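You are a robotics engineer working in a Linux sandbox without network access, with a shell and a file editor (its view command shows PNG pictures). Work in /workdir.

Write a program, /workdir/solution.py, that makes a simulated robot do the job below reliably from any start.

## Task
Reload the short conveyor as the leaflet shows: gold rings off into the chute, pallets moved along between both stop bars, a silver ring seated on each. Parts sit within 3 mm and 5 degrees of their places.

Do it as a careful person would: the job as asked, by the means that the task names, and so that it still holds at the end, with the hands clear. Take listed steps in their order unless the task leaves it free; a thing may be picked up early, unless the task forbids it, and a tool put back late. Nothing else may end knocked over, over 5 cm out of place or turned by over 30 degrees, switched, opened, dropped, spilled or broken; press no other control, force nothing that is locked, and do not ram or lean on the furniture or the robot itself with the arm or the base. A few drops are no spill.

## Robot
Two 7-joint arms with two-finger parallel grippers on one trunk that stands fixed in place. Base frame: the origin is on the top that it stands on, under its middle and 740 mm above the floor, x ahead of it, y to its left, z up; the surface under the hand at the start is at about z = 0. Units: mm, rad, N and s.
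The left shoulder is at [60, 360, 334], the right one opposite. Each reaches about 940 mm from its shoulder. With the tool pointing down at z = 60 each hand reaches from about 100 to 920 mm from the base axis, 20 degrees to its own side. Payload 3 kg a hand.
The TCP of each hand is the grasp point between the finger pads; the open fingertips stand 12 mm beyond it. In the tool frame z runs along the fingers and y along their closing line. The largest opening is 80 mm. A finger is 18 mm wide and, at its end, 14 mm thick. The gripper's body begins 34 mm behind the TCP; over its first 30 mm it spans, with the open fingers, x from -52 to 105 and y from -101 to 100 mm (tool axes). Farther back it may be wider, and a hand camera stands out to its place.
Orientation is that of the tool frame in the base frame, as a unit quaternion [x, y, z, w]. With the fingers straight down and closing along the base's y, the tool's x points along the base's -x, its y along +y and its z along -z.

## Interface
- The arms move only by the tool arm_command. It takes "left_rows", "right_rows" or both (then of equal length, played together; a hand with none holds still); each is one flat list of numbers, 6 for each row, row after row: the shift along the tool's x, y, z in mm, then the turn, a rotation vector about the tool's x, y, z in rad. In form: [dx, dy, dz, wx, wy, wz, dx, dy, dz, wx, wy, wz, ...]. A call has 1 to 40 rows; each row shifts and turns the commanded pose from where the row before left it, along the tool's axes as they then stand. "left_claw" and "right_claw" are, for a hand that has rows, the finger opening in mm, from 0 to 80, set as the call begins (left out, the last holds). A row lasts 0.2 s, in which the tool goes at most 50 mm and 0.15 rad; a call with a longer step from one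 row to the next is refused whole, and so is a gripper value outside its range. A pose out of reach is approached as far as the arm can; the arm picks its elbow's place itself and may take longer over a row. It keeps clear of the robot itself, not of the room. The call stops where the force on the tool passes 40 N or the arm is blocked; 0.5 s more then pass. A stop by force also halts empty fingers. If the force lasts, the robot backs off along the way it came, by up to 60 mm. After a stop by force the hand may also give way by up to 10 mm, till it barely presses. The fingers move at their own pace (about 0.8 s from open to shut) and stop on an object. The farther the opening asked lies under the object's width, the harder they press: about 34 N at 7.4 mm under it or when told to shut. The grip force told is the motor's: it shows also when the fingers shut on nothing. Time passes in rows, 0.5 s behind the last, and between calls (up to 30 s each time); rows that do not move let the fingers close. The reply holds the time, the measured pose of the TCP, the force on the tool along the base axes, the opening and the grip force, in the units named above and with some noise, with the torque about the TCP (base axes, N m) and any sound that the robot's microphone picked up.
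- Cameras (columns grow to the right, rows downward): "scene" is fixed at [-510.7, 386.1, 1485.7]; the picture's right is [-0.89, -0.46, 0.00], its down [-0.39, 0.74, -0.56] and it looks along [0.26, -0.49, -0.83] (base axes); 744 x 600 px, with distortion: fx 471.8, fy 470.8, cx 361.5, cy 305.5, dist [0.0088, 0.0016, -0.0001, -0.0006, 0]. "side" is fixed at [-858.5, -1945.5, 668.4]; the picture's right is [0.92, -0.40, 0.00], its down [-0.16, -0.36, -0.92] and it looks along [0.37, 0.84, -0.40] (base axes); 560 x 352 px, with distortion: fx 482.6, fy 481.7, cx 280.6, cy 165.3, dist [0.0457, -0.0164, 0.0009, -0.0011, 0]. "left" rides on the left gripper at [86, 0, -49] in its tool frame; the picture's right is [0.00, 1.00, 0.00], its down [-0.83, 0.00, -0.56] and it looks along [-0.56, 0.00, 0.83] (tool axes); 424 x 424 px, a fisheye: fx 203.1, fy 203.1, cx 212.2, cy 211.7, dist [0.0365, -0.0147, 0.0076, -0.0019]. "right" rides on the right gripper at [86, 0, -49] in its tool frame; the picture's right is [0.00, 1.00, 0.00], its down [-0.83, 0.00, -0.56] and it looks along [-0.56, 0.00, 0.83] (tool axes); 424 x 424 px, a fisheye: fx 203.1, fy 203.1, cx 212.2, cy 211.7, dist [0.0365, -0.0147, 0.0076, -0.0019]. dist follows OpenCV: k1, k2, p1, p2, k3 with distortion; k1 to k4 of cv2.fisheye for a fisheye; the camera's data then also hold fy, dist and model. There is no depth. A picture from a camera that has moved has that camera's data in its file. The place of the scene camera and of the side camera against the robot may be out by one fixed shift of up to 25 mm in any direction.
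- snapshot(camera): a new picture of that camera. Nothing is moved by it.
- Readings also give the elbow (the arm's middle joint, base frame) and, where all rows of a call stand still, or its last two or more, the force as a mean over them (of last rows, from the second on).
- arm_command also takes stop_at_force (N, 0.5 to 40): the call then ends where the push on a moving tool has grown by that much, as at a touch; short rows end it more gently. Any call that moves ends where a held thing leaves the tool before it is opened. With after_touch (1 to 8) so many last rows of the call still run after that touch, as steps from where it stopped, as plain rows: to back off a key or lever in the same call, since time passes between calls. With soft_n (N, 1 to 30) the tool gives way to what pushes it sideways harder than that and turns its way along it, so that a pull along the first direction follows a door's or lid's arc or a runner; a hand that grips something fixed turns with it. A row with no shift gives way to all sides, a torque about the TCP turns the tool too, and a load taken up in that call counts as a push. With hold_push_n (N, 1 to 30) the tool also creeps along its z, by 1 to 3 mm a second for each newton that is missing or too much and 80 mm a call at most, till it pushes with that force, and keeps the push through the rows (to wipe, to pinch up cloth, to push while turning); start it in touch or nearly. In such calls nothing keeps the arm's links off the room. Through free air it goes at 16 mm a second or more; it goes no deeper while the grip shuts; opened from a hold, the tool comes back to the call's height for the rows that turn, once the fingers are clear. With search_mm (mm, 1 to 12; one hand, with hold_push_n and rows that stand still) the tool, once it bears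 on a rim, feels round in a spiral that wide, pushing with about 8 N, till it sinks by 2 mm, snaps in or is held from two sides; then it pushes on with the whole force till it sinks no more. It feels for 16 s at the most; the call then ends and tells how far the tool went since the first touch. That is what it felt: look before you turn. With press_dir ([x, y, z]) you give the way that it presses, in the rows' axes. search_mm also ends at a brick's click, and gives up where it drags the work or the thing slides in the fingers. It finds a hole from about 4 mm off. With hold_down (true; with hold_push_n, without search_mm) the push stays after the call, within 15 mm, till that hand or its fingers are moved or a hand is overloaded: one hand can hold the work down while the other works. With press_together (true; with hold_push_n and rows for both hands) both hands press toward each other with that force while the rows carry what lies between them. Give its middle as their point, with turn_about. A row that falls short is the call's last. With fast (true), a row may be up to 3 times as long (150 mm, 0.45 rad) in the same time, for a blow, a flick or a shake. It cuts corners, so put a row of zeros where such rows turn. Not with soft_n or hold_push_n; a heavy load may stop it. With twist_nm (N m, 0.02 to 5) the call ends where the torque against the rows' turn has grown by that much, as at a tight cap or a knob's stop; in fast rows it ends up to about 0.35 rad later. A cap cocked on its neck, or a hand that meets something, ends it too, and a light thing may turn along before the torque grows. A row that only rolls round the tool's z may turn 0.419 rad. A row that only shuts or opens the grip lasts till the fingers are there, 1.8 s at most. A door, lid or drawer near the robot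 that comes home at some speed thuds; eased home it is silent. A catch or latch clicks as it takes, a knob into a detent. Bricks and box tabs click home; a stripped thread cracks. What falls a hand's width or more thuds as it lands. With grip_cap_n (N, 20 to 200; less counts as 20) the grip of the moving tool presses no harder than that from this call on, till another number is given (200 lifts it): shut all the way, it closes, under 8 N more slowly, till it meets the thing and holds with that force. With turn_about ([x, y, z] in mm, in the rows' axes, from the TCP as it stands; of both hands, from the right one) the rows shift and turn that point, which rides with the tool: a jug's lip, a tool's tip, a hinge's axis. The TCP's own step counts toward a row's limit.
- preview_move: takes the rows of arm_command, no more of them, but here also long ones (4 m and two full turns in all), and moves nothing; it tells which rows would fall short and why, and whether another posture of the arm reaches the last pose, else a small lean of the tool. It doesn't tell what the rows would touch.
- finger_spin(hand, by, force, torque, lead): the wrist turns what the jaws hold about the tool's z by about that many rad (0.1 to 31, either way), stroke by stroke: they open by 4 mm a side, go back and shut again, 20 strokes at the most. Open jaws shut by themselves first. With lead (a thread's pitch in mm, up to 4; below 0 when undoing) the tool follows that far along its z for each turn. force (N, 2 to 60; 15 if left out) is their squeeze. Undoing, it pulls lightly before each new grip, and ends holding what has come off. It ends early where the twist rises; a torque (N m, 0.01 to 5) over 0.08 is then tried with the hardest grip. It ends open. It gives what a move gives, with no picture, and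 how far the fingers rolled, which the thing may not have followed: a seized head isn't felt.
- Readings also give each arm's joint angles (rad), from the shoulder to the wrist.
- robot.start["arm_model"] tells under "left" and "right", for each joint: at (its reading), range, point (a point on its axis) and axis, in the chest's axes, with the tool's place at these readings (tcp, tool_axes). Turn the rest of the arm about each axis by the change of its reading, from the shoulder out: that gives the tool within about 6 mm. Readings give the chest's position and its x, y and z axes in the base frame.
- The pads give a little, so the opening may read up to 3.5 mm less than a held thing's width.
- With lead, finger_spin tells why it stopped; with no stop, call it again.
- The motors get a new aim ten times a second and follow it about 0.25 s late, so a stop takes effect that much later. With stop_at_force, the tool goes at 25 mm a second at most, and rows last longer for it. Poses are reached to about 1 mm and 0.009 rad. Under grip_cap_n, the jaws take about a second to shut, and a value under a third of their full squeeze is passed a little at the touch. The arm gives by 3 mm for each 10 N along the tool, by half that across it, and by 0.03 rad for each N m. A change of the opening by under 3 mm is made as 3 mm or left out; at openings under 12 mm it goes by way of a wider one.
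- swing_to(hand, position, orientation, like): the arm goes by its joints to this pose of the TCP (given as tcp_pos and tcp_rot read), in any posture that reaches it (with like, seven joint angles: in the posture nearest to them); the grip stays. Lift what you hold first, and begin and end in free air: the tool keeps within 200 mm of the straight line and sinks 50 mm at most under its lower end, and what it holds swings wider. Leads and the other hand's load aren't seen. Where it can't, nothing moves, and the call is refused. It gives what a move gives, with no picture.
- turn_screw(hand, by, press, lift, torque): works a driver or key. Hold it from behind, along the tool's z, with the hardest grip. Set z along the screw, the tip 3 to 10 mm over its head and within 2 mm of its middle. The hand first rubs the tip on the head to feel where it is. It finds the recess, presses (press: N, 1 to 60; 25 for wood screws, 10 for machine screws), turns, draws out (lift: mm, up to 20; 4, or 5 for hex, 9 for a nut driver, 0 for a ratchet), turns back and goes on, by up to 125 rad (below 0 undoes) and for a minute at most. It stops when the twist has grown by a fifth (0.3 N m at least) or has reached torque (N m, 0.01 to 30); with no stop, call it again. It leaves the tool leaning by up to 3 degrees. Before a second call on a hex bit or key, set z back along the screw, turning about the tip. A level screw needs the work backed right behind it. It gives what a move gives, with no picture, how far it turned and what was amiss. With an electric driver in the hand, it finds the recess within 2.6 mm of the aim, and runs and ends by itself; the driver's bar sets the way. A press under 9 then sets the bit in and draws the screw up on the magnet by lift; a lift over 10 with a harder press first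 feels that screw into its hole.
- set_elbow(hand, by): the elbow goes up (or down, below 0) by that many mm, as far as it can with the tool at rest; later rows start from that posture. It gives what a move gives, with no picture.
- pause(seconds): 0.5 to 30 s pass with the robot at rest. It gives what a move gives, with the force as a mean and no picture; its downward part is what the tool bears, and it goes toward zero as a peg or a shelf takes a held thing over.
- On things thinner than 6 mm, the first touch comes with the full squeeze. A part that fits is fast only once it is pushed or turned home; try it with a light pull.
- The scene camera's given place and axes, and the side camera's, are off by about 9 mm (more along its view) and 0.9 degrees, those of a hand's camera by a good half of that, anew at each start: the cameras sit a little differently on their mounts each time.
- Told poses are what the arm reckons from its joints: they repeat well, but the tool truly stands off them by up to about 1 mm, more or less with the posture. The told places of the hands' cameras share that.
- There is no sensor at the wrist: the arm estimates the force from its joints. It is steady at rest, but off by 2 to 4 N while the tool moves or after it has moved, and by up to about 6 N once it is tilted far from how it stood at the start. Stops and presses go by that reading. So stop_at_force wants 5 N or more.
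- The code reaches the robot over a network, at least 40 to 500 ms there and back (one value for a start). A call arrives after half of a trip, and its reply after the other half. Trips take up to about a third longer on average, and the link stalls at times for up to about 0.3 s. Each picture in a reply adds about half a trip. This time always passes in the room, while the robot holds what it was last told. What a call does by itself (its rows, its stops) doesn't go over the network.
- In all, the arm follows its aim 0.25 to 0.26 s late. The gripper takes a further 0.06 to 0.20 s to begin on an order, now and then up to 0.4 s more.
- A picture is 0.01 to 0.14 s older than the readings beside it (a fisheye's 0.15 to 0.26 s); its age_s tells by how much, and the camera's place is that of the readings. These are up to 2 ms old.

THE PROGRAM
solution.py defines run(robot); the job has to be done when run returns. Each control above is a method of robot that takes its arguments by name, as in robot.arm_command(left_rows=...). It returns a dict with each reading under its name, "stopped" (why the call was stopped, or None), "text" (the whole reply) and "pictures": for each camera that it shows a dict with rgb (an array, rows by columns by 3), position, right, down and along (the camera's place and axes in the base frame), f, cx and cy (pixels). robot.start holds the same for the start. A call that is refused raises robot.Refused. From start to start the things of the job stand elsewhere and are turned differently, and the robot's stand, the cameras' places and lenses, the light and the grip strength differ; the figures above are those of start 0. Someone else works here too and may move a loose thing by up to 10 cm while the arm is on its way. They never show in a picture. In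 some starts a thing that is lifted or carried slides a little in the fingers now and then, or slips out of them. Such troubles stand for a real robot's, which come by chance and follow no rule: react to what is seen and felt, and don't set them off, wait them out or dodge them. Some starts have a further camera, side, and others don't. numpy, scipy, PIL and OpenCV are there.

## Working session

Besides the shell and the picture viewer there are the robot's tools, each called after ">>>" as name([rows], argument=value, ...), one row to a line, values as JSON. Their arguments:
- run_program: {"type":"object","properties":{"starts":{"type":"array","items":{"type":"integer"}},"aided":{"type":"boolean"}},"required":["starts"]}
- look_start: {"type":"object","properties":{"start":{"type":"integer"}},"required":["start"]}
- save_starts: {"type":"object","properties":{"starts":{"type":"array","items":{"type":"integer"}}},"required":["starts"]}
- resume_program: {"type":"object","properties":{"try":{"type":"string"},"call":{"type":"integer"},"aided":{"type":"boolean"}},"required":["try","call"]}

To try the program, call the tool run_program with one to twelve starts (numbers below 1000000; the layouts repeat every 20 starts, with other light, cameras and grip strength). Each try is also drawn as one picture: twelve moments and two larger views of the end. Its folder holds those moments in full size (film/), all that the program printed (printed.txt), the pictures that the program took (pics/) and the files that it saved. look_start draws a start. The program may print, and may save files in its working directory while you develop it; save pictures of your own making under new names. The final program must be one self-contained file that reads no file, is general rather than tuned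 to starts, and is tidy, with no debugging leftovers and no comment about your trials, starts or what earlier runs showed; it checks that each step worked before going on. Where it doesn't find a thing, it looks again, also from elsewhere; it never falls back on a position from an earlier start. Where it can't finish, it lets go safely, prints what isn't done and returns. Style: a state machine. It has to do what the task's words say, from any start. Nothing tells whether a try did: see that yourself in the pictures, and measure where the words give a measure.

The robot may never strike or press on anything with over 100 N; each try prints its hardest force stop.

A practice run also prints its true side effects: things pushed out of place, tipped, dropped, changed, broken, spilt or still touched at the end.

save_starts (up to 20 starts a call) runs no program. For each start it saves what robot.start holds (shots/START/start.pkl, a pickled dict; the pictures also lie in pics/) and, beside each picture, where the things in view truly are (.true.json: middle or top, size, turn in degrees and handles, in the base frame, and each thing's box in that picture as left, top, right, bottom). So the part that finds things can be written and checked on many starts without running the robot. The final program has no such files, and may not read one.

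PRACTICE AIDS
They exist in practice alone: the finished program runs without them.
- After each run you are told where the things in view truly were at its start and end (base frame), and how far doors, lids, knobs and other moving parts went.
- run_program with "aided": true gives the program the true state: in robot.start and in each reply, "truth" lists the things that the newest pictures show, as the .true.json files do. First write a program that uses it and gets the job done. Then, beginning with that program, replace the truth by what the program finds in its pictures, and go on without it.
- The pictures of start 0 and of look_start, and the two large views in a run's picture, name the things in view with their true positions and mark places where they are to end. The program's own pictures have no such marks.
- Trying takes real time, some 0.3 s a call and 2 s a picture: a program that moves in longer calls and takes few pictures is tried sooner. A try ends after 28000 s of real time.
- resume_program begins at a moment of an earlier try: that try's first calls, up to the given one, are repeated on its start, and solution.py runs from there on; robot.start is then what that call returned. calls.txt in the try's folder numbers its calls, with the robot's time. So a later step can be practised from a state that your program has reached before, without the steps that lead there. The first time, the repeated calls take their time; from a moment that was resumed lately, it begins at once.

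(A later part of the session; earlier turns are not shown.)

>>> run_program(starts=[115,117,118,119,101,102,107,110])

```text
start 115: the program ran to its end; ended at 624 s after 575 calls; force stops 0; side effects: none; picture: runs/026_start115/film.png
truly, at the start (base frame, mm): gold hub ring middle [258.0, 125.0, 98.0], turned 180.0 degrees; small pallet middle [258.0, 125.0, 71.0], turned -90.0 degrees; silver hub ring middle [400.0, -158.0, 15.0], turned -179.0 degrees; gold hub ring middle [258.0, 235.0, 98.0], turned 180.0 degrees; small pallet middle [258.0, 235.0, 71.0], turned -90.0 degrees; silver hub ring middle [401.0, -248.0, 15.0], turned -179.0 degrees; gold hub ring middle [258.0, 345.0, 98.0], turned 180.0 degrees; small pallet middle [258.0, 345.0, 71.0], turned -90.0 degrees; silver hub ring middle [402.0, -338.0, 15.0], turned -179.0 degrees; red stop bar middle [418.0, 68.0, 24.0], turned -90.0 degrees; yellow stop bar middle [418.0, 12.0, 24.0], turned -90.0 degrees; conveyor leaflet middle [593.0, 62.0, 133.0], turned -92.0 degrees; blank tray middle [401.0, -248.0, 6.0], turned -89.0 degrees
truly, at the end (base frame, mm): gold hub ring middle [382.0, 227.0, 61.0], turned 91.0 degrees; small pallet middle [258.0, -274.0, 71.0], turned -90.0 degrees; silver hub ring middle [258.0, -170.0, 98.0], turned -180.0 degrees; gold hub ring middle [383.0, 287.0, 61.0], turned 90.0 degrees; small pallet middle [258.0, -170.0, 71.0], turned -90.0 degrees; silver hub ring middle [258.0, -274.0, 98.0], turned -179.0 degrees; gold hub ring middle [383.0, 347.0, 61.0], turned 90.0 degrees; small pallet middle [257.0, -65.0, 71.0], turned -90.0 degrees; silver hub ring middle [257.0, -65.0, 98.0], turned -179.0 degrees; red stop bar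 middle [258.0, -335.0, 66.0], turned -90.0 degrees; yellow stop bar middle [258.0, -3.0, 66.0], turned -90.0 degrees; accordion spring middle [312.0, -469.0, 15.0], turned -90.0 degrees; accordion spring middle [312.0, -513.0, 15.0], turned -90.0 degrees; accordion spring middle [268.0, -469.0, 15.0], turned -90.0 degrees; accordion spring middle [268.0, -513.0, 15.0], turned -90.0 degrees; clutch roller middle [312.0, -557.0, 15.0], turned 180.0 degrees
The conveyor is reloaded.

start 117: the program ran to its end; ended at 860 s after 656 calls; force stops 0; side effects: none; picture: runs/026_start117/film.png
truly, at the start (base frame, mm): gold hub ring middle [309.0, 121.0, 98.0], turned 179.0 degrees; small pallet middle [309.0, 121.0, 71.0], turned -91.0 degrees; silver hub ring middle [477.0, -178.0, 15.0], turned 179.0 degrees; gold hub ring middle [308.0, 235.0, 98.0], turned 180.0 degrees; small pallet middle [308.0, 235.0, 71.0], turned -90.0 degrees; silver hub ring middle [476.0, -268.0, 15.0], turned 179.0 degrees; gold hub ring middle [308.0, 345.0, 98.0], turned 180.0 degrees; small pallet middle [308.0, 345.0, 71.0], turned -90.0 degrees; silver hub ring middle [475.0, -358.0, 15.0], turned 179.0 degrees; red stop bar middle [468.0, 68.0, 24.0], turned -90.0 degrees; yellow stop bar middle [468.0, 12.0, 24.0], turned -90.0 degrees; blank tray middle [476.0, -268.0, 6.0], turned -91.0 degrees; conveyor leaflet middle [642.0, -14.0, 133.0], turned -89.0 degrees; accordion spring middle [362.0, -469.0, 15.0], turned -90.0 degrees; accordion spring middle [318.0, -469.0, 15.0], turned -90.0 degrees; accordion spring middle [362.0, -513.0, 15.0], turned -90.0 degrees
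truly, at the end (base frame, mm): gold hub ring middle [433.0, 227.0, 61.0], turned 89.0 degrees; small pallet middle [308.0, -275.0, 71.0], turned -90.0 degrees; silver hub ring middle [307.0, -170.0, 98.0], turned 180.0 degrees; gold hub ring middle [434.0, 287.0, 61.0], turned 90.0 degrees; small pallet middle [308.0, -170.0, 71.0], turned -90.0 degrees; silver hub ring middle [308.0, -275.0, 98.0], turned 179.0 degrees; gold hub ring middle [432.0, 348.0, 61.0], turned 91.0 degrees; small pallet middle [308.0, -65.0, 71.0], turned -90.0 degrees; silver hub ring middle [308.0, -64.0, 98.0], turned -152.0 degrees; red stop bar middle [308.0, -335.0, 66.0], turned -90.0 degrees; yellow stop bar middle [308.0, -3.0, 66.0], turned -90.0 degrees; accordion spring middle [362.0, -469.0, 15.0], turned -90.0 degrees; accordion spring middle [318.0, -469.0, 15.0], turned -90.0 degrees; accordion spring middle [362.0, -513.0, 15.0], turned -90.0 degrees; accordion spring middle [318.0, -513.0, 15.0], turned -90.0 degrees; accordion spring middle [274.0, -469.0, 15.0], turned -90.0 degrees
silver ring onto pallet 3: the part slipped out
The conveyor is reloaded.

start 118: the program ran to its end; ended at 779 s after 593 calls; force stops 0; side effects: none; picture: runs/026_start118/film.png
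truly, at the start (base frame, mm): gold hub ring middle [308.0, 75.0, 98.0], turned 180.0 degrees; small pallet middle [308.0, 75.0, 71.0], turned -90.0 degrees; silver hub ring middle [464.0, -221.0, 15.0], turned 171.0 degrees; gold hub ring middle [308.0, 185.0, 98.0], turned 180.0 degrees; small pallet middle [308.0, 185.0, 71.0], turned -90.0 degrees; silver hub ring middle [451.0, -310.0, 15.0], turned 171.0 degrees; gold hub ring middle [308.0, 295.0, 98.0], turned 180.0 degrees; small pallet middle [308.0, 295.0, 71.0], turned -90.0 degrees; silver hub ring middle [437.0, -399.0, 15.0], turned 171.0 degrees; red stop bar middle [468.0, 18.0, 24.0], turned -90.0 degrees; yellow stop bar middle [468.0, -38.0, 24.0], turned -90.0 degrees; blank tray middle [451.0, -310.0, 6.0], turned -99.0 degrees; conveyor leaflet middle [642.0, -57.0, 133.0], turned -90.0 degrees; accordion spring middle [362.0, -519.0, 15.0], turned -90.0 degrees; accordion spring middle [318.0, -519.0, 15.0], turned -90.0 degrees; accordion spring middle [362.0, -563.0, 15.0], turned -90.0 degrees
truly, at the end (base frame, mm): gold hub ring middle [435.0, 176.0, 61.0], turned 90.0 degrees; small pallet middle [308.0, -325.0, 71.0], turned -90.0 degrees; silver hub ring middle [308.0, -222.0, 98.0], turned 172.0 degrees; gold hub ring middle [432.0, 237.0, 61.0], turned 90.0 degrees; small pallet middle [308.0, -221.0, 71.0], turned -90.0 degrees; silver hub ring middle [308.0, -326.0, 98.0], turned 172.0 degrees; small pallet middle [308.0, -117.0, 71.0], turned -90.0 degrees; silver hub ring middle [308.0, -117.0, 98.0], turned 171.0 degrees; red stop bar middle [308.0, -385.0, 66.0], turned -90.0 degrees; yellow stop bar middle [308.0, -53.0, 66.0], turned -90.0 degrees; accordion spring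 middle [362.0, -519.0, 15.0], turned -90.0 degrees; accordion spring middle [318.0, -519.0, 15.0], turned -90.0 degrees; blank tray middle [451.0, -311.0, 6.0], turned -99.0 degrees; accordion spring middle [362.0, -563.0, 15.0], turned -90.0 degrees; accordion spring middle [274.0, -519.0, 15.0], turned -90.0 degrees; accordion spring middle [318.0, -563.0, 15.0], turned -90.0 degrees
The conveyor is reloaded.

start 119: the program ran to its end; ended at 793 s after 671 calls; force stops 0; side effects: none; picture: runs/026_start119/film.png
truly, at the start (base frame, mm): gold hub ring middle [258.0, 125.0, 98.0], turned 180.0 degrees; small pallet middle [258.0, 125.0, 71.0], turned -90.0 degrees; silver hub ring middle [409.0, -211.0, 15.0], turned 167.0 degrees; gold hub ring middle [258.0, 235.0, 98.0], turned 180.0 degrees; small pallet middle [258.0, 235.0, 71.0], turned -90.0 degrees; silver hub ring middle [388.0, -299.0, 15.0], turned 167.0 degrees; gold hub ring middle [258.0, 345.0, 98.0], turned 180.0 degrees; small pallet middle [258.0, 345.0, 71.0], turned -90.0 degrees; silver hub ring middle [367.0, -387.0, 15.0], turned 167.0 degrees; red stop bar middle [418.0, 68.0, 24.0], turned -90.0 degrees; yellow stop bar middle [418.0, 12.0, 24.0], turned -90.0 degrees; conveyor leaflet middle [594.0, -21.0, 133.0], turned -89.0 degrees; blank tray middle [388.0, -299.0, 6.0], turned -103.0 degrees
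truly, at the end (base frame, mm): gold hub ring middle [383.0, 226.0, 61.0], turned 90.0 degrees; small pallet middle [258.0, -275.0, 71.0], turned -90.0 degrees; silver hub ring middle [258.0, -171.0, 98.0], turned 166.0 degrees; gold hub ring middle [382.0, 286.0, 61.0], turned 90.0 degrees; small pallet middle [258.0, -171.0, 71.0], turned -90.0 degrees; silver hub ring middle [257.0, -275.0, 98.0], turned 167.0 degrees; gold hub ring middle [381.0, 347.0, 61.0], turned 91.0 degrees; small pallet middle [258.0, -67.0, 71.0], turned -90.0 degrees; silver hub ring middle [258.0, -68.0, 98.0], turned 166.0 degrees; red stop bar middle [258.0, -335.0, 66.0], turned -90.0 degrees; yellow stop bar middle [258.0, -3.0, 66.0], turned -90.0 degrees; accordion spring middle [312.0, -469.0, 15.0], turned -90.0 degrees; accordion spring middle [312.0, -513.0, 15.0], turned -90.0 degrees; blank tray middle [389.0, -301.0, 6.0], turned -104.0 degrees; accordion spring middle [268.0, -469.0, 15.0], turned -90.0 degrees; accordion spring middle [268.0, -513.0, 15.0], turned -90.0 degrees
red stop bar into its holes: the part slipped out
The conveyor is reloaded.

start 101: the program ran to its end; ended at 611 s after 580 calls; force stops 0; side effects: none; picture: runs/026_start101/film.png
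truly, at the start (base frame, mm): gold hub ring middle [308.0, 175.0, 98.0], turned 180.0 degrees; small pallet middle [308.0, 175.0, 71.0], turned -90.0 degrees; silver hub ring middle [455.0, -126.0, 15.0], turned -179.0 degrees; gold hub ring middle [308.0, 285.0, 98.0], turned 180.0 degrees; small pallet middle [308.0, 285.0, 71.0], turned -90.0 degrees; silver hub ring middle [457.0, -216.0, 15.0], turned -179.0 degrees; gold hub ring middle [308.0, 395.0, 98.0], turned 180.0 degrees; small pallet middle [308.0, 395.0, 71.0], turned -90.0 degrees; silver hub ring middle [458.0, -306.0, 15.0], turned -179.0 degrees; red stop bar middle [468.0, 118.0, 24.0], turned -90.0 degrees; yellow stop bar middle [468.0, 62.0, 24.0], turned -90.0 degrees; conveyor leaflet middle [642.0, 60.0, 133.0], turned -90.0 degrees; blank tray middle [457.0, -216.0, 6.0], turned -89.0 degrees; accordion spring middle [362.0, -419.0, 15.0], turned -90.0 degrees
truly, at the end (base frame, mm): gold hub ring middle [433.0, 276.0, 61.0], turned 90.0 degrees; small pallet middle [308.0, -225.0, 71.0], turned -90.0 degrees; silver hub ring middle [308.0, -122.0, 98.0], turned -179.0 degrees; gold hub ring middle [432.0, 337.0, 61.0], turned 90.0 degrees; small pallet middle [308.0, -121.0, 71.0], turned -90.0 degrees; silver hub ring middle [308.0, -226.0, 98.0], turned -179.0 degrees; gold hub ring middle [433.0, 397.0, 61.0], turned 91.0 degrees; small pallet middle [308.0, -17.0, 71.0], turned -90.0 degrees; silver hub ring middle [308.0, -18.0, 98.0], turned -179.0 degrees; red stop bar middle [308.0, -285.0, 66.0], turned -90.0 degrees; yellow stop bar middle [308.0, 47.0, 66.0], turned -90.0 degrees; accordion spring middle [362.0, -419.0, 15.0], turned -90.0 degrees; accordion spring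 middle [362.0, -463.0, 15.0], turned -90.0 degrees; accordion spring middle [318.0, -419.0, 15.0], turned -90.0 degrees; accordion spring middle [318.0, -463.0, 15.0], turned -90.0 degrees; clutch roller middle [362.0, -507.0, 15.0], turned -180.0 degrees
The conveyor is reloaded.

start 102: the program ran to its end; ended at 732 s after 596 calls; force stops 0; side effects: none; picture: runs/026_start102/film.png
truly, at the start (base frame, mm): gold hub ring middle [258.0, 125.0, 98.0], turned 180.0 degrees; small pallet middle [258.0, 125.0, 71.0], turned -90.0 degrees; silver hub ring middle [414.0, -197.0, 15.0], turned -177.0 degrees; gold hub ring middle [258.0, 235.0, 98.0], turned 180.0 degrees; small pallet middle [258.0, 235.0, 71.0], turned -90.0 degrees; silver hub ring middle [419.0, -287.0, 15.0], turned -177.0 degrees; gold hub ring middle [258.0, 345.0, 98.0], turned 180.0 degrees; small pallet middle [258.0, 345.0, 71.0], turned -90.0 degrees; silver hub ring middle [423.0, -376.0, 15.0], turned -177.0 degrees; red stop bar middle [418.0, 68.0, 24.0], turned -90.0 degrees; yellow stop bar middle [418.0, 12.0, 24.0], turned -90.0 degrees; conveyor leaflet middle [598.0, -5.0, 133.0], turned -91.0 degrees; blank tray middle [419.0, -287.0, 6.0], turned -87.0 degrees
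truly, at the end (base frame, mm): gold hub ring middle [383.0, 226.0, 61.0], turned 90.0 degrees; small pallet middle [257.0, -275.0, 71.0], turned -90.0 degrees; silver hub ring middle [259.0, -171.0, 98.0], turned -179.0 degrees; gold hub ring middle [382.0, 287.0, 61.0], turned 91.0 degrees; small pallet middle [259.0, -171.0, 71.0], turned -90.0 degrees; silver hub ring middle [257.0, -275.0, 98.0], turned -177.0 degrees; gold hub ring middle [382.0, 347.0, 61.0], turned 91.0 degrees; small pallet middle [258.0, -67.0, 71.0], turned -90.0 degrees; silver hub ring middle [258.0, -67.0, 98.0], turned -177.0 degrees; red stop bar middle [258.0, -335.0, 66.0], turned -90.0 degrees; yellow stop bar middle [258.0, -2.0, 66.0], turned -90.0 degrees; accordion spring middle [312.0, -469.0, 15.0], turned -90.0 degrees; accordion spring middle [312.0, -513.0, 15.0], turned -90.0 degrees; accordion spring middle [268.0, -469.0, 15.0], turned -90.0 degrees; blank tray middle [419.0, -296.0, 6.0], turned -87.0 degrees; accordion spring middle [268.0, -513.0, 15.0], turned -90.0 degrees
The conveyor is reloaded.

start 107: the program ran to its end; ended at 905 s after 699 calls; force stops 0; side effects: none; picture: runs/026_start107/film.png
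truly, at the start (base frame, mm): gold hub ring middle [308.0, 125.0, 98.0], turned 180.0 degrees; small pallet middle [308.0, 125.0, 71.0], turned -90.0 degrees; silver hub ring middle [474.0, -160.0, 15.0], turned 174.0 degrees; gold hub ring middle [308.0, 235.0, 98.0], turned 180.0 degrees; small pallet middle [308.0, 235.0, 71.0], turned -90.0 degrees; silver hub ring middle [464.0, -249.0, 15.0], turned 174.0 degrees; gold hub ring middle [308.0, 345.0, 98.0], turned 180.0 degrees; small pallet middle [308.0, 345.0, 71.0], turned -90.0 degrees; silver hub ring middle [454.0, -338.0, 15.0], turned 174.0 degrees; red stop bar middle [468.0, 68.0, 24.0], turned -90.0 degrees; yellow stop bar middle [468.0, 12.0, 24.0], turned -90.0 degrees; blank tray middle [464.0, -249.0, 6.0], turned -96.0 degrees; conveyor leaflet middle [642.0, 10.0, 133.0], turned -90.0 degrees; accordion spring middle [362.0, -469.0, 15.0], turned -90.0 degrees
truly, at the end (base frame, mm): gold hub ring middle [433.0, 226.0, 61.0], turned 90.0 degrees; small pallet middle [308.0, -274.0, 71.0], turned -90.0 degrees; silver hub ring middle [307.0, -170.0, 98.0], turned 174.0 degrees; gold hub ring middle [432.0, 288.0, 61.0], turned 90.0 degrees; small pallet middle [307.0, -170.0, 71.0], turned -90.0 degrees; silver hub ring middle [307.0, -274.0, 98.0], turned 174.0 degrees; gold hub ring middle [434.0, 348.0, 61.0], turned 90.0 degrees; small pallet middle [308.0, -66.0, 71.0], turned -90.0 degrees; silver hub ring middle [307.0, -66.0, 98.0], turned 174.0 degrees; red stop bar middle [308.0, -335.0, 66.0], turned -90.0 degrees; yellow stop bar middle [308.0, -2.0, 66.0], turned -90.0 degrees; accordion spring middle [362.0, -469.0, 15.0], turned -90.0 degrees; accordion spring middle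 [318.0, -469.0, 15.0], turned -90.0 degrees; accordion spring middle [362.0, -513.0, 15.0], turned -90.0 degrees; accordion spring middle [318.0, -513.0, 15.0], turned -90.0 degrees; accordion spring middle [274.0, -469.0, 15.0], turned -90.0 degrees
The conveyor is reloaded.

start 110: the program ran to its end; ended at 736 s after 658 calls; force stops 1, the hardest at 40 N; side effects: none; picture: runs/026_start110/film.png
truly, at the start (base frame, mm): gold hub ring middle [308.0, 175.0, 98.0], turned 180.0 degrees; small pallet middle [308.0, 175.0, 71.0], turned -90.0 degrees; silver hub ring middle [469.0, -128.0, 15.0], turned -180.0 degrees; gold hub ring middle [308.0, 285.0, 98.0], turned 180.0 degrees; small pallet middle [308.0, 285.0, 71.0], turned -90.0 degrees; silver hub ring middle [470.0, -218.0, 15.0], turned -180.0 degrees; gold hub ring middle [308.0, 395.0, 98.0], turned 180.0 degrees; small pallet middle [308.0, 395.0, 71.0], turned -90.0 degrees; silver hub ring middle [470.0, -308.0, 15.0], turned -180.0 degrees; red stop bar middle [468.0, 118.0, 24.0], turned -90.0 degrees; yellow stop bar middle [468.0, 62.0, 24.0], turned -90.0 degrees; conveyor leaflet middle [642.0, 60.0, 133.0], turned -90.0 degrees; blank tray middle [470.0, -218.0, 6.0], turned -90.0 degrees
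truly, at the end (base frame, mm): gold hub ring middle [433.0, 277.0, 61.0], turned 90.0 degrees; small pallet middle [307.0, -225.0, 71.0], turned -90.0 degrees; silver hub ring middle [307.0, -121.0, 98.0], turned 180.0 degrees; gold hub ring middle [432.0, 338.0, 61.0], turned 90.0 degrees; small pallet middle [307.0, -121.0, 71.0], turned -90.0 degrees; silver hub ring middle [307.0, -225.0, 98.0], turned -180.0 degrees; gold hub ring middle [433.0, 399.0, 61.0], turned -60.0 degrees; small pallet middle [308.0, -17.0, 71.0], turned -90.0 degrees; silver hub ring middle [308.0, -17.0, 98.0], turned -180.0 degrees; red stop bar middle [308.0, -285.0, 66.0], turned -90.0 degrees; yellow stop bar middle [308.0, 47.0, 66.0], turned -90.0 degrees; accordion spring middle [362.0, -419.0, 15.0], turned -90.0 degrees; accordion spring middle [362.0, -463.0, 15.0], turned -90.0 degrees; accordion spring middle [318.0, -419.0, 15.0], turned -90.0 degrees; accordion spring middle [318.0, -463.0, 15.0], turned -90.0 degrees; clutch roller middle [362.0, -507.0, 15.0], turned -180.0 degrees
gold ring 3 into the chute: the part slipped out
silver ring onto pallet 2: the part slipped out
The conveyor is reloaded.
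```

```bash
cd /workdir && ls && wc -l src/* && cat mk.sh && cat lg.sh && ls runs | tail -20
```

```text
M1.pkl
M7.pkl
body.py
c1.py
c2.py
c3.py
c4.py
cal0.py
collect.py
dbg.py
drop.py
drops.py
exp1.py
kin.py
kin2.py
lg.sh
lib0.py
mk.sh
mkres.py
pics
runs
sh.py
shots
solution.py
src
src_v1
src_v2
start0
t0.py
t1.py
t10.py
t2.py
t3.py
t4.out
t4.py
t5.py
t6.py
t7.py
t8.py
t9.py
tl.py
u0.py
u1.py
u2.py
u3.py
u4.py
u5.py
u6.py
u7.py
v
  115 src/a_head.py
  190 src/b_vision.py
  360 src/b_vision2.py
  225 src/c_arm.py
  575 src/d_job.py
 1465 total
#!/bin/bash
cd /workdir
if [ "$1" = final ]; then cat src/*.py > solution.py; else cat src/*.py dbg.py > solution.py; fi
if [ "$1" = drop ]; then sed "s/__ONLY__/$2/; s/__DROPS__/$3/" drop.py >> solution.py; fi
python -c "import solution" && wc -l solution.py
#!/bin/bash
# compact log view
for d in /workdir/runs/$1_*; do echo "== $d"; cat $d/log.txt | tail -n +4 | grep -v "check [0-9]* -> FIND L[0-9]* $\|recover\|carry [0-9]* -> SEAT\|slipped out\|seat [0-9]* -> CHECK\|held moved\|finish\|feel 8 left .\{0,14\} [012]\.[0-9]\]" | sed 's/  */ /g' | cut -c1-${2:-135}; done
018_start14
018_start8
019_start11
020_start11
021_start0
022_start0
023_start26
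023_start33
023_start34
023_start8
024_start8
025_start13
026_start101
026_start102
026_start107
026_start110
026_start115
026_start117
026_start118
026_start119
```

```bash
cd /workdir && cat src/a_head.py src/c_arm.py
```

```text
"""Reload the short conveyor.

Order of work, as on the leaflet: gold rings into the chute, red stop bar into the
far holes, pallets along to the red bar, yellow stop bar behind them, a silver ring
onto each pallet.  Everything is measured with the two hand cameras, which are first
calibrated on the conveyor's pin holes.  Units are mm, N and rad unless a name or a
comment says degrees.
"""
from contextlib import suppress
from dataclasses import dataclass, field
from enum import Enum, auto
from itertools import product

import cv2
import numpy as np
from scipy.ndimage import gaussian_filter1d, maximum_filter
from scipy.optimize import least_squares
from scipy.signal import find_peaks
from scipy.spatial.transform import Rotation

# ---------------------------------------------------------------------------
# Dimensions.  The conveyor's frame has its origin on the table under the middle of
# the conveyor, x across it (toward the chute) and y along it (toward the chute's
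# closed end).  A part's frame has its origin in the middle of its top face.
# ---------------------------------------------------------------------------
DECK_Z = 60.0
SLATS_X = 28.0      # half width of the slats between the deck's rails
PIN_X = 46.0
HOLE_Z = 59.0
HOLE_Y = {"yellow": -13.0, "red": -345.0}

PLATE_Z, BOSS_Z, PEG_Z = 74.0, 87.0, 99.0
PALLET_WIDTH, PEG_WIDTH = 104.0, 22.0
PALLET_Y = (-284.7, -180.4, -76.1)

CHUTE_TOP = (125.0, 265.0, 60.0)    # middle of the chute, level with its side walls
CHUTE_HALF = (33.75, 106.7)         # from there to the side walls and to the end wall
CHUTE_FLOOR_Z = 50.0
CHUTE_Y = (338.0, 277.3, 216.6)

RING_WIDTH, RING_HEIGHT = 58.0, 22.0
RING_EDGES = (11.5, 28.7)       # radii of the bore and the rim
RING_BANDS = {"gold": (13.85, 26.2), "silver": (13.6, 26.0)}     # mean radii of the bright hub and rim faces
BAR_LENGTH, BAR_WIDTH, BAR_HEIGHT, PIN_LENGTH = 116.0, 16.0, 24.0, 12.0

UP = np.array([0.0, 0.0, 1.0])


# ---------------------------------------------------------------------------
# Geometry
# ---------------------------------------------------------------------------
def unit(v):
    return v / np.maximum(np.linalg.norm(v, axis=-1, keepdims=True), 1e-9)


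def turn(rotvec):
    return Rotation.from_rotvec(rotvec).as_matrix()


def yawed(degrees):
    return turn(np.radians(degrees) * UP)


def pitched(degrees):
    return turn([0, np.radians(degrees), 0])


def wrap(angle, period):
    return (angle + period / 2) % period - period / 2


@dataclass
class Pose:
    pos: np.ndarray
    rot: np.ndarray = field(default_factory=lambda: np.eye(3))

    def __post_init__(self):
        self.pos = np.array(self.pos, float)

    def __matmul__(self, other):
        return Pose(self.apply(other.pos), self.rot @ other.rot)

    def apply(self, points):
        return np.asarray(points, float) @ self.rot.T + self.pos

    def local(self, points):
        return (np.asarray(points, float) - self.pos) @ self.rot

    def inverse(self):
        return Pose(-self.pos @ self.rot, self.rot.T)

    def shifted(self, way):
        return Pose(self.pos + way, self.rot)

    def raised(self, dz):
        return self.shifted(dz * UP)

    def turned(self, degrees):
        """Turned about its own z axis."""
        return Pose(self.pos, self.rot @ yawed(degrees))

    def at_height(self, z):
        return self.raised(z - self.pos[2])

    @property
    def yaw(self):
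        """Heading of the x axis, in degrees."""
        return np.degrees(np.arctan2(self.rot[1, 0], self.rot[0, 0]))

    @property
    def tilt(self):
        """Angle of the z axis from the vertical, in degrees."""
        return np.degrees(np.arccos(np.clip(self.rot[2, 2], -1, 1)))


# ---------------------------------------------------------------------------
# Arms
# ---------------------------------------------------------------------------
LEAN = 28.0             # degrees; with this lean the hand camera looks almost straight down
CAMERA = np.array([86.0, 0.0, -49.0])
CRUISE_Z = 135.0        # from this height on, an empty hand clears everything on the conveyor
FREE, CAREFUL, SLOW = 40.0, 15.0, 4.0   # mm a row


class Slipped(Exception):
    """The held part has left the fingers."""


class Blocked(Exception):
    """A move did not get where it should."""


def hand(pos, yaw=0.0, lean=LEAN):
    """Tool pose with the fingers down and leaning toward -x, then turned by `yaw`."""
    return Pose(pos, yawed(yaw) @ pitched(lean) @ np.diag([-1.0, 1.0, -1.0]))


def hand_at_depth(depth, offset=0.0, lean=LEAN):
    """Tool pose in a part's frame, with the fingertips' lowest corner `depth` under its top."""
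    drop = 12 * np.cos(np.radians(lean)) + 9 * abs(np.sin(np.radians(lean)))
    return hand([offset, 0, drop - depth], 0, lean)


def hand_viewing(place, distance, yaw=0.0, lean=LEAN):
    """Tool pose from which the camera has `place` in the middle of its picture."""
    sight = unit(np.array([-0.56, 0.0, 0.83]))
    tool = hand(place, yaw, lean)
    return Pose(tool.apply(-distance * sight - CAMERA), tool.rot)


class Arm:
    def __init__(self, robot, side, readings):
        self.robot, self.side, self.readings = robot, side, readings
        self.shoulder = np.array([60.0, 360.0 if side == "left" else -360.0, 334.0])
        self.parking = hand([400, self.shoulder[1] * 7 / 6, 230])
        self.easy_posture = list(readings[side + "_joint angles"])
        self.mount = np.zeros(6)
        self.belt = None        # the conveyor's frame as this arm measures it

    @property
    def tool(self):
        return Pose(self.readings[self.side + "_tcp_pos"],
                    Rotation.from_quat(self.readings[self.side + "_tcp_rot"]).as_matrix())

    @property
    def opening(self):
        return self.readings[self.side + "_grip_width"]

    def call(self, control, **arguments):
        try:
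            self.readings.update(getattr(self.robot, control)(**arguments))
        except self.robot.Refused as refusal:
            raise Blocked(str(refusal)) from refusal

    def command(self, rows, opening=None, **options):
        """Play rows; returns why they were stopped, or None."""
        options[self.side + "_rows"] = np.ravel(rows).tolist()
        if opening is not None:
            options[self.side + "_claw"] = float(opening)
        self.call("arm_command", **options)
        stopped = self.readings["stopped"]
        if stopped and "left the tool" in stopped:
            raise Slipped
        return stopped

    def rows_to(self, goal, pace, start=None):
        start = start or self.tool
        shift = goal.pos - start.pos
        swing = Rotation.from_matrix(start.rot.T @ goal.rot).as_rotvec()
        count = int(max(np.linalg.norm(shift) / pace, np.linalg.norm(swing) / 0.12)) + 1
        return [np.r_[shift @ start.rot @ turn(swing * k / count), swing] / count for k in range(count)]

    def move(self, goal, pace=FREE, opening=None):
        """Go straight to `goal` through free air."""
        rows = self.rows_to(goal, pace)
        for first in range(0, len(rows), 40):
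            stopped = self.command(rows[first:first + 40], opening)
            if stopped:
                raise Blocked(stopped)
        if np.linalg.norm(self.tool.pos - goal.pos) > 10:
            raise Blocked("the pose is out of reach")

    def settle(self, goal):
        """Take out what is left of the way to `goal` after a move."""
        for _ in range(3):
            if np.linalg.norm(self.tool.pos - goal.pos) < 0.5:
                return
            self.move(goal, CAREFUL)

    def feel(self, goal, force):
        """Go slowly toward `goal` until the tool meets something; returns the way that is left."""
        distance = np.linalg.norm(goal.pos - self.tool.pos)
        self.command(self.rows_to(goal, max(SLOW, distance / 39)), stop_at_force=force)
        return np.linalg.norm(goal.pos - self.tool.pos)

    def eases_to(self, goal, force=12):
        """Whether the tool gets to `goal` by feel; a first stop may be no more than a brush."""
        return self.feel(goal, force) < 4 or self.feel(goal, force) < 4

    def press(self, rows, **options):
        """Play rows while pressing straight down with a light force."""
        self.command(rows, hold_push_n=10, press_dir=(-UP @ self.tool.rot).tolist(), **options)

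    def grip(self, opening):
        self.command(np.zeros((2, 6)), opening)

    def rise(self, z=CRUISE_Z):
        if self.tool.pos[2] < z - 3:
            self.move(self.tool.at_height(z), CAREFUL)

    def travel(self, goal, opening=None):
        """Go to a pose at or above the cruising height."""
        self.rise()
        self.move(goal, FREE, opening)

    def park(self):
        """Take the empty hand out of the way; out of a twisted posture the arm goes by its joints."""
        with suppress(Blocked):
            self.rise(self.parking.pos[2])
        if self.reaches(self.parking):
            self.move(self.parking, opening=80)
        else:
            self.call("swing_to", hand=self.side, position=self.parking.pos.tolist(), like=self.easy_posture,
                      orientation=Rotation.from_matrix(self.parking.rot).as_quat().tolist())

    def heading_to(self, place):
        """Of the way from the shoulder to a place, in degrees."""
        x, y, _ = place - self.shoulder
        return np.degrees(np.arctan2(y, x))

    def reaches(self, *poses):
        """Whether the arm can go straight through these poses."""
        starts = (self.tool, *poses)
        rows = [row for start, goal in zip(starts, poses) for row in self.rows_to(goal, 50, start)]
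        try:
            reply = self.robot.preview_move(**{self.side + "_rows": np.ravel(rows).tolist()})
        except self.robot.Refused:
            return False
        return "every row is in reach" in reply["text"]

    def look(self):
        self.call("pause", seconds=0.5)
        picture = self.robot.snapshot(camera=self.side)["pictures"][self.side]
        return View(picture, self.tool, self.opening, self.mount)

    def look_at(self, place, yaw=0.0, distance=140.0):
        """Take a picture of `place` from above, with the empty hand wide open."""
        goal = hand_viewing(place, distance, yaw)
        self.travel(goal.at_height(max(goal.pos[2], CRUISE_Z)), opening=80)
        return self.look()


# ---------------------------------------------------------------------------
# Room for the hand
# ---------------------------------------------------------------------------
HAND_BODY = [   # points round its underside, in the tool frame: slab, box, camera, wrist
    *[(x, y, z) for x, z in ((0, -33), (-11, -33), (11, -33), (-21, -33), (21, -33), (-30, -65), (30, -65))
      for y in range(-105, 106, 10)],
    *[(x, y, z) for x, z in ((-32, -44), (-43, -44), (-54, -44), (-54, -82)) for y in (-22, -7, 7, 22)],
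    *product(range(60, 125, 12), range(-24, 25, 12), (-42,)),
    *product((-45, 45), (-45, 0, 45), (-105,))]


@dataclass
class Block:
    """Something that stands up to `top`: a box of half sizes `half`, or a disc of that radius."""
    top: Pose
    half: tuple

    def covers(self, points, margin=1.5):
        offset = np.abs(self.top.local(points)[:, :2])
        if len(self.half) == 1:
            return np.linalg.norm(offset, axis=1) < self.half[0] + margin
        return np.all(offset < np.add(self.half, margin), axis=1)


def fixed_blocks(belt):
    """The table, the conveyor with its chute and bar holder, and the leaflet's side of the table."""
    x, y, z = CHUTE_TOP
    boxes = [((0, 0, 0), (2000, 2000)), ((0, 0, DECK_Z), (70, 396)), ((160, 30, 18), (64, 52)),
             (CHUTE_TOP, np.add(CHUTE_HALF, 2)), ((x, y + CHUTE_HALF[1], z + 5), (36, 2))]
    boxes += [((440 + height / 2.2, 0, height + 30), (200, 260)) for height in range(0, 270, 30)]
    return [Block(belt @ Pose(top), tuple(half)) for top, half in boxes]


def part_blocks(part):
    level = Pose(part.pose.pos, yawed(part.pose.yaw))
    if part.is_ring:
        return [Block(level.raised(RING_WIDTH / 2 * np.sin(np.radians(part.pose.tilt))), (RING_WIDTH / 2,))]
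    if part.kind == "pallet":
        return [Block(level.raised(1), (52, 26)), Block(level.raised(1), (26, 52)), Block(level.raised(1), (55,)),
                Block(level.raised(BOSS_Z - PLATE_Z), (26,)), Block(level.raised(PEG_Z - PLATE_Z), (PEG_WIDTH / 2,))]
    return [Block(Pose(part.pose.apply([x, 0, 0]), level.rot), (BAR_LENGTH / 8, part.width / 2))
            for x in np.array([-3, -1, 1, 3]) * BAR_LENGTH / 8]


def finger_blocks(tool, opening):
    """Stand-ins for whatever the fingertips have met."""
    tips = [tool.apply([0, side * (opening / 2 + 7), 14]) for side in (-1, 1)]
    return [Block(Pose(tip), (8,)) for tip in tips]


def is_clear(part, way, blocks):
    """Whether a part can be slid along `way` without running into something."""
    half = (RING_WIDTH / 2.5,) * 2 if part.is_ring else (BAR_LENGTH / 2 - 2, part.width / 2 - 2)
    points = part.pose.apply([(x, y, 0) for x in np.linspace(-half[0], half[0], 9) for y in (-half[1], half[1])])
    foot = points[:, 2].min() - part.height
    return not any(np.any(block.covers(points + share * way, 0) & ~block.covers(points, 0))
                   for block in blocks if block.top.pos[2] > foot + 5 for share in (0.5, 1))


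def lack_of_room(tool, narrow, wide, blocks):
    """How much higher the hand must be to clear `blocks` at all openings from `narrow` to `wide`."""
    tips = [(x, side * y, 12) for x in (-9, 0, 9) for side in (-1, 1)
            for y in np.linspace(narrow / 2, wide / 2 + 14, 8)]
    knuckles = [(x, side * (wide / 2 + y), z) for x in (-9, 9) for side in (-1, 1) for y, z in ((17, 0), (26, -20))]
    points = tool.apply(tips + knuckles + HAND_BODY)
    return max(np.max(block.top.pos[2] + 0.5 - points[block.covers(points), 2], initial=0.0) for block in blocks)
```

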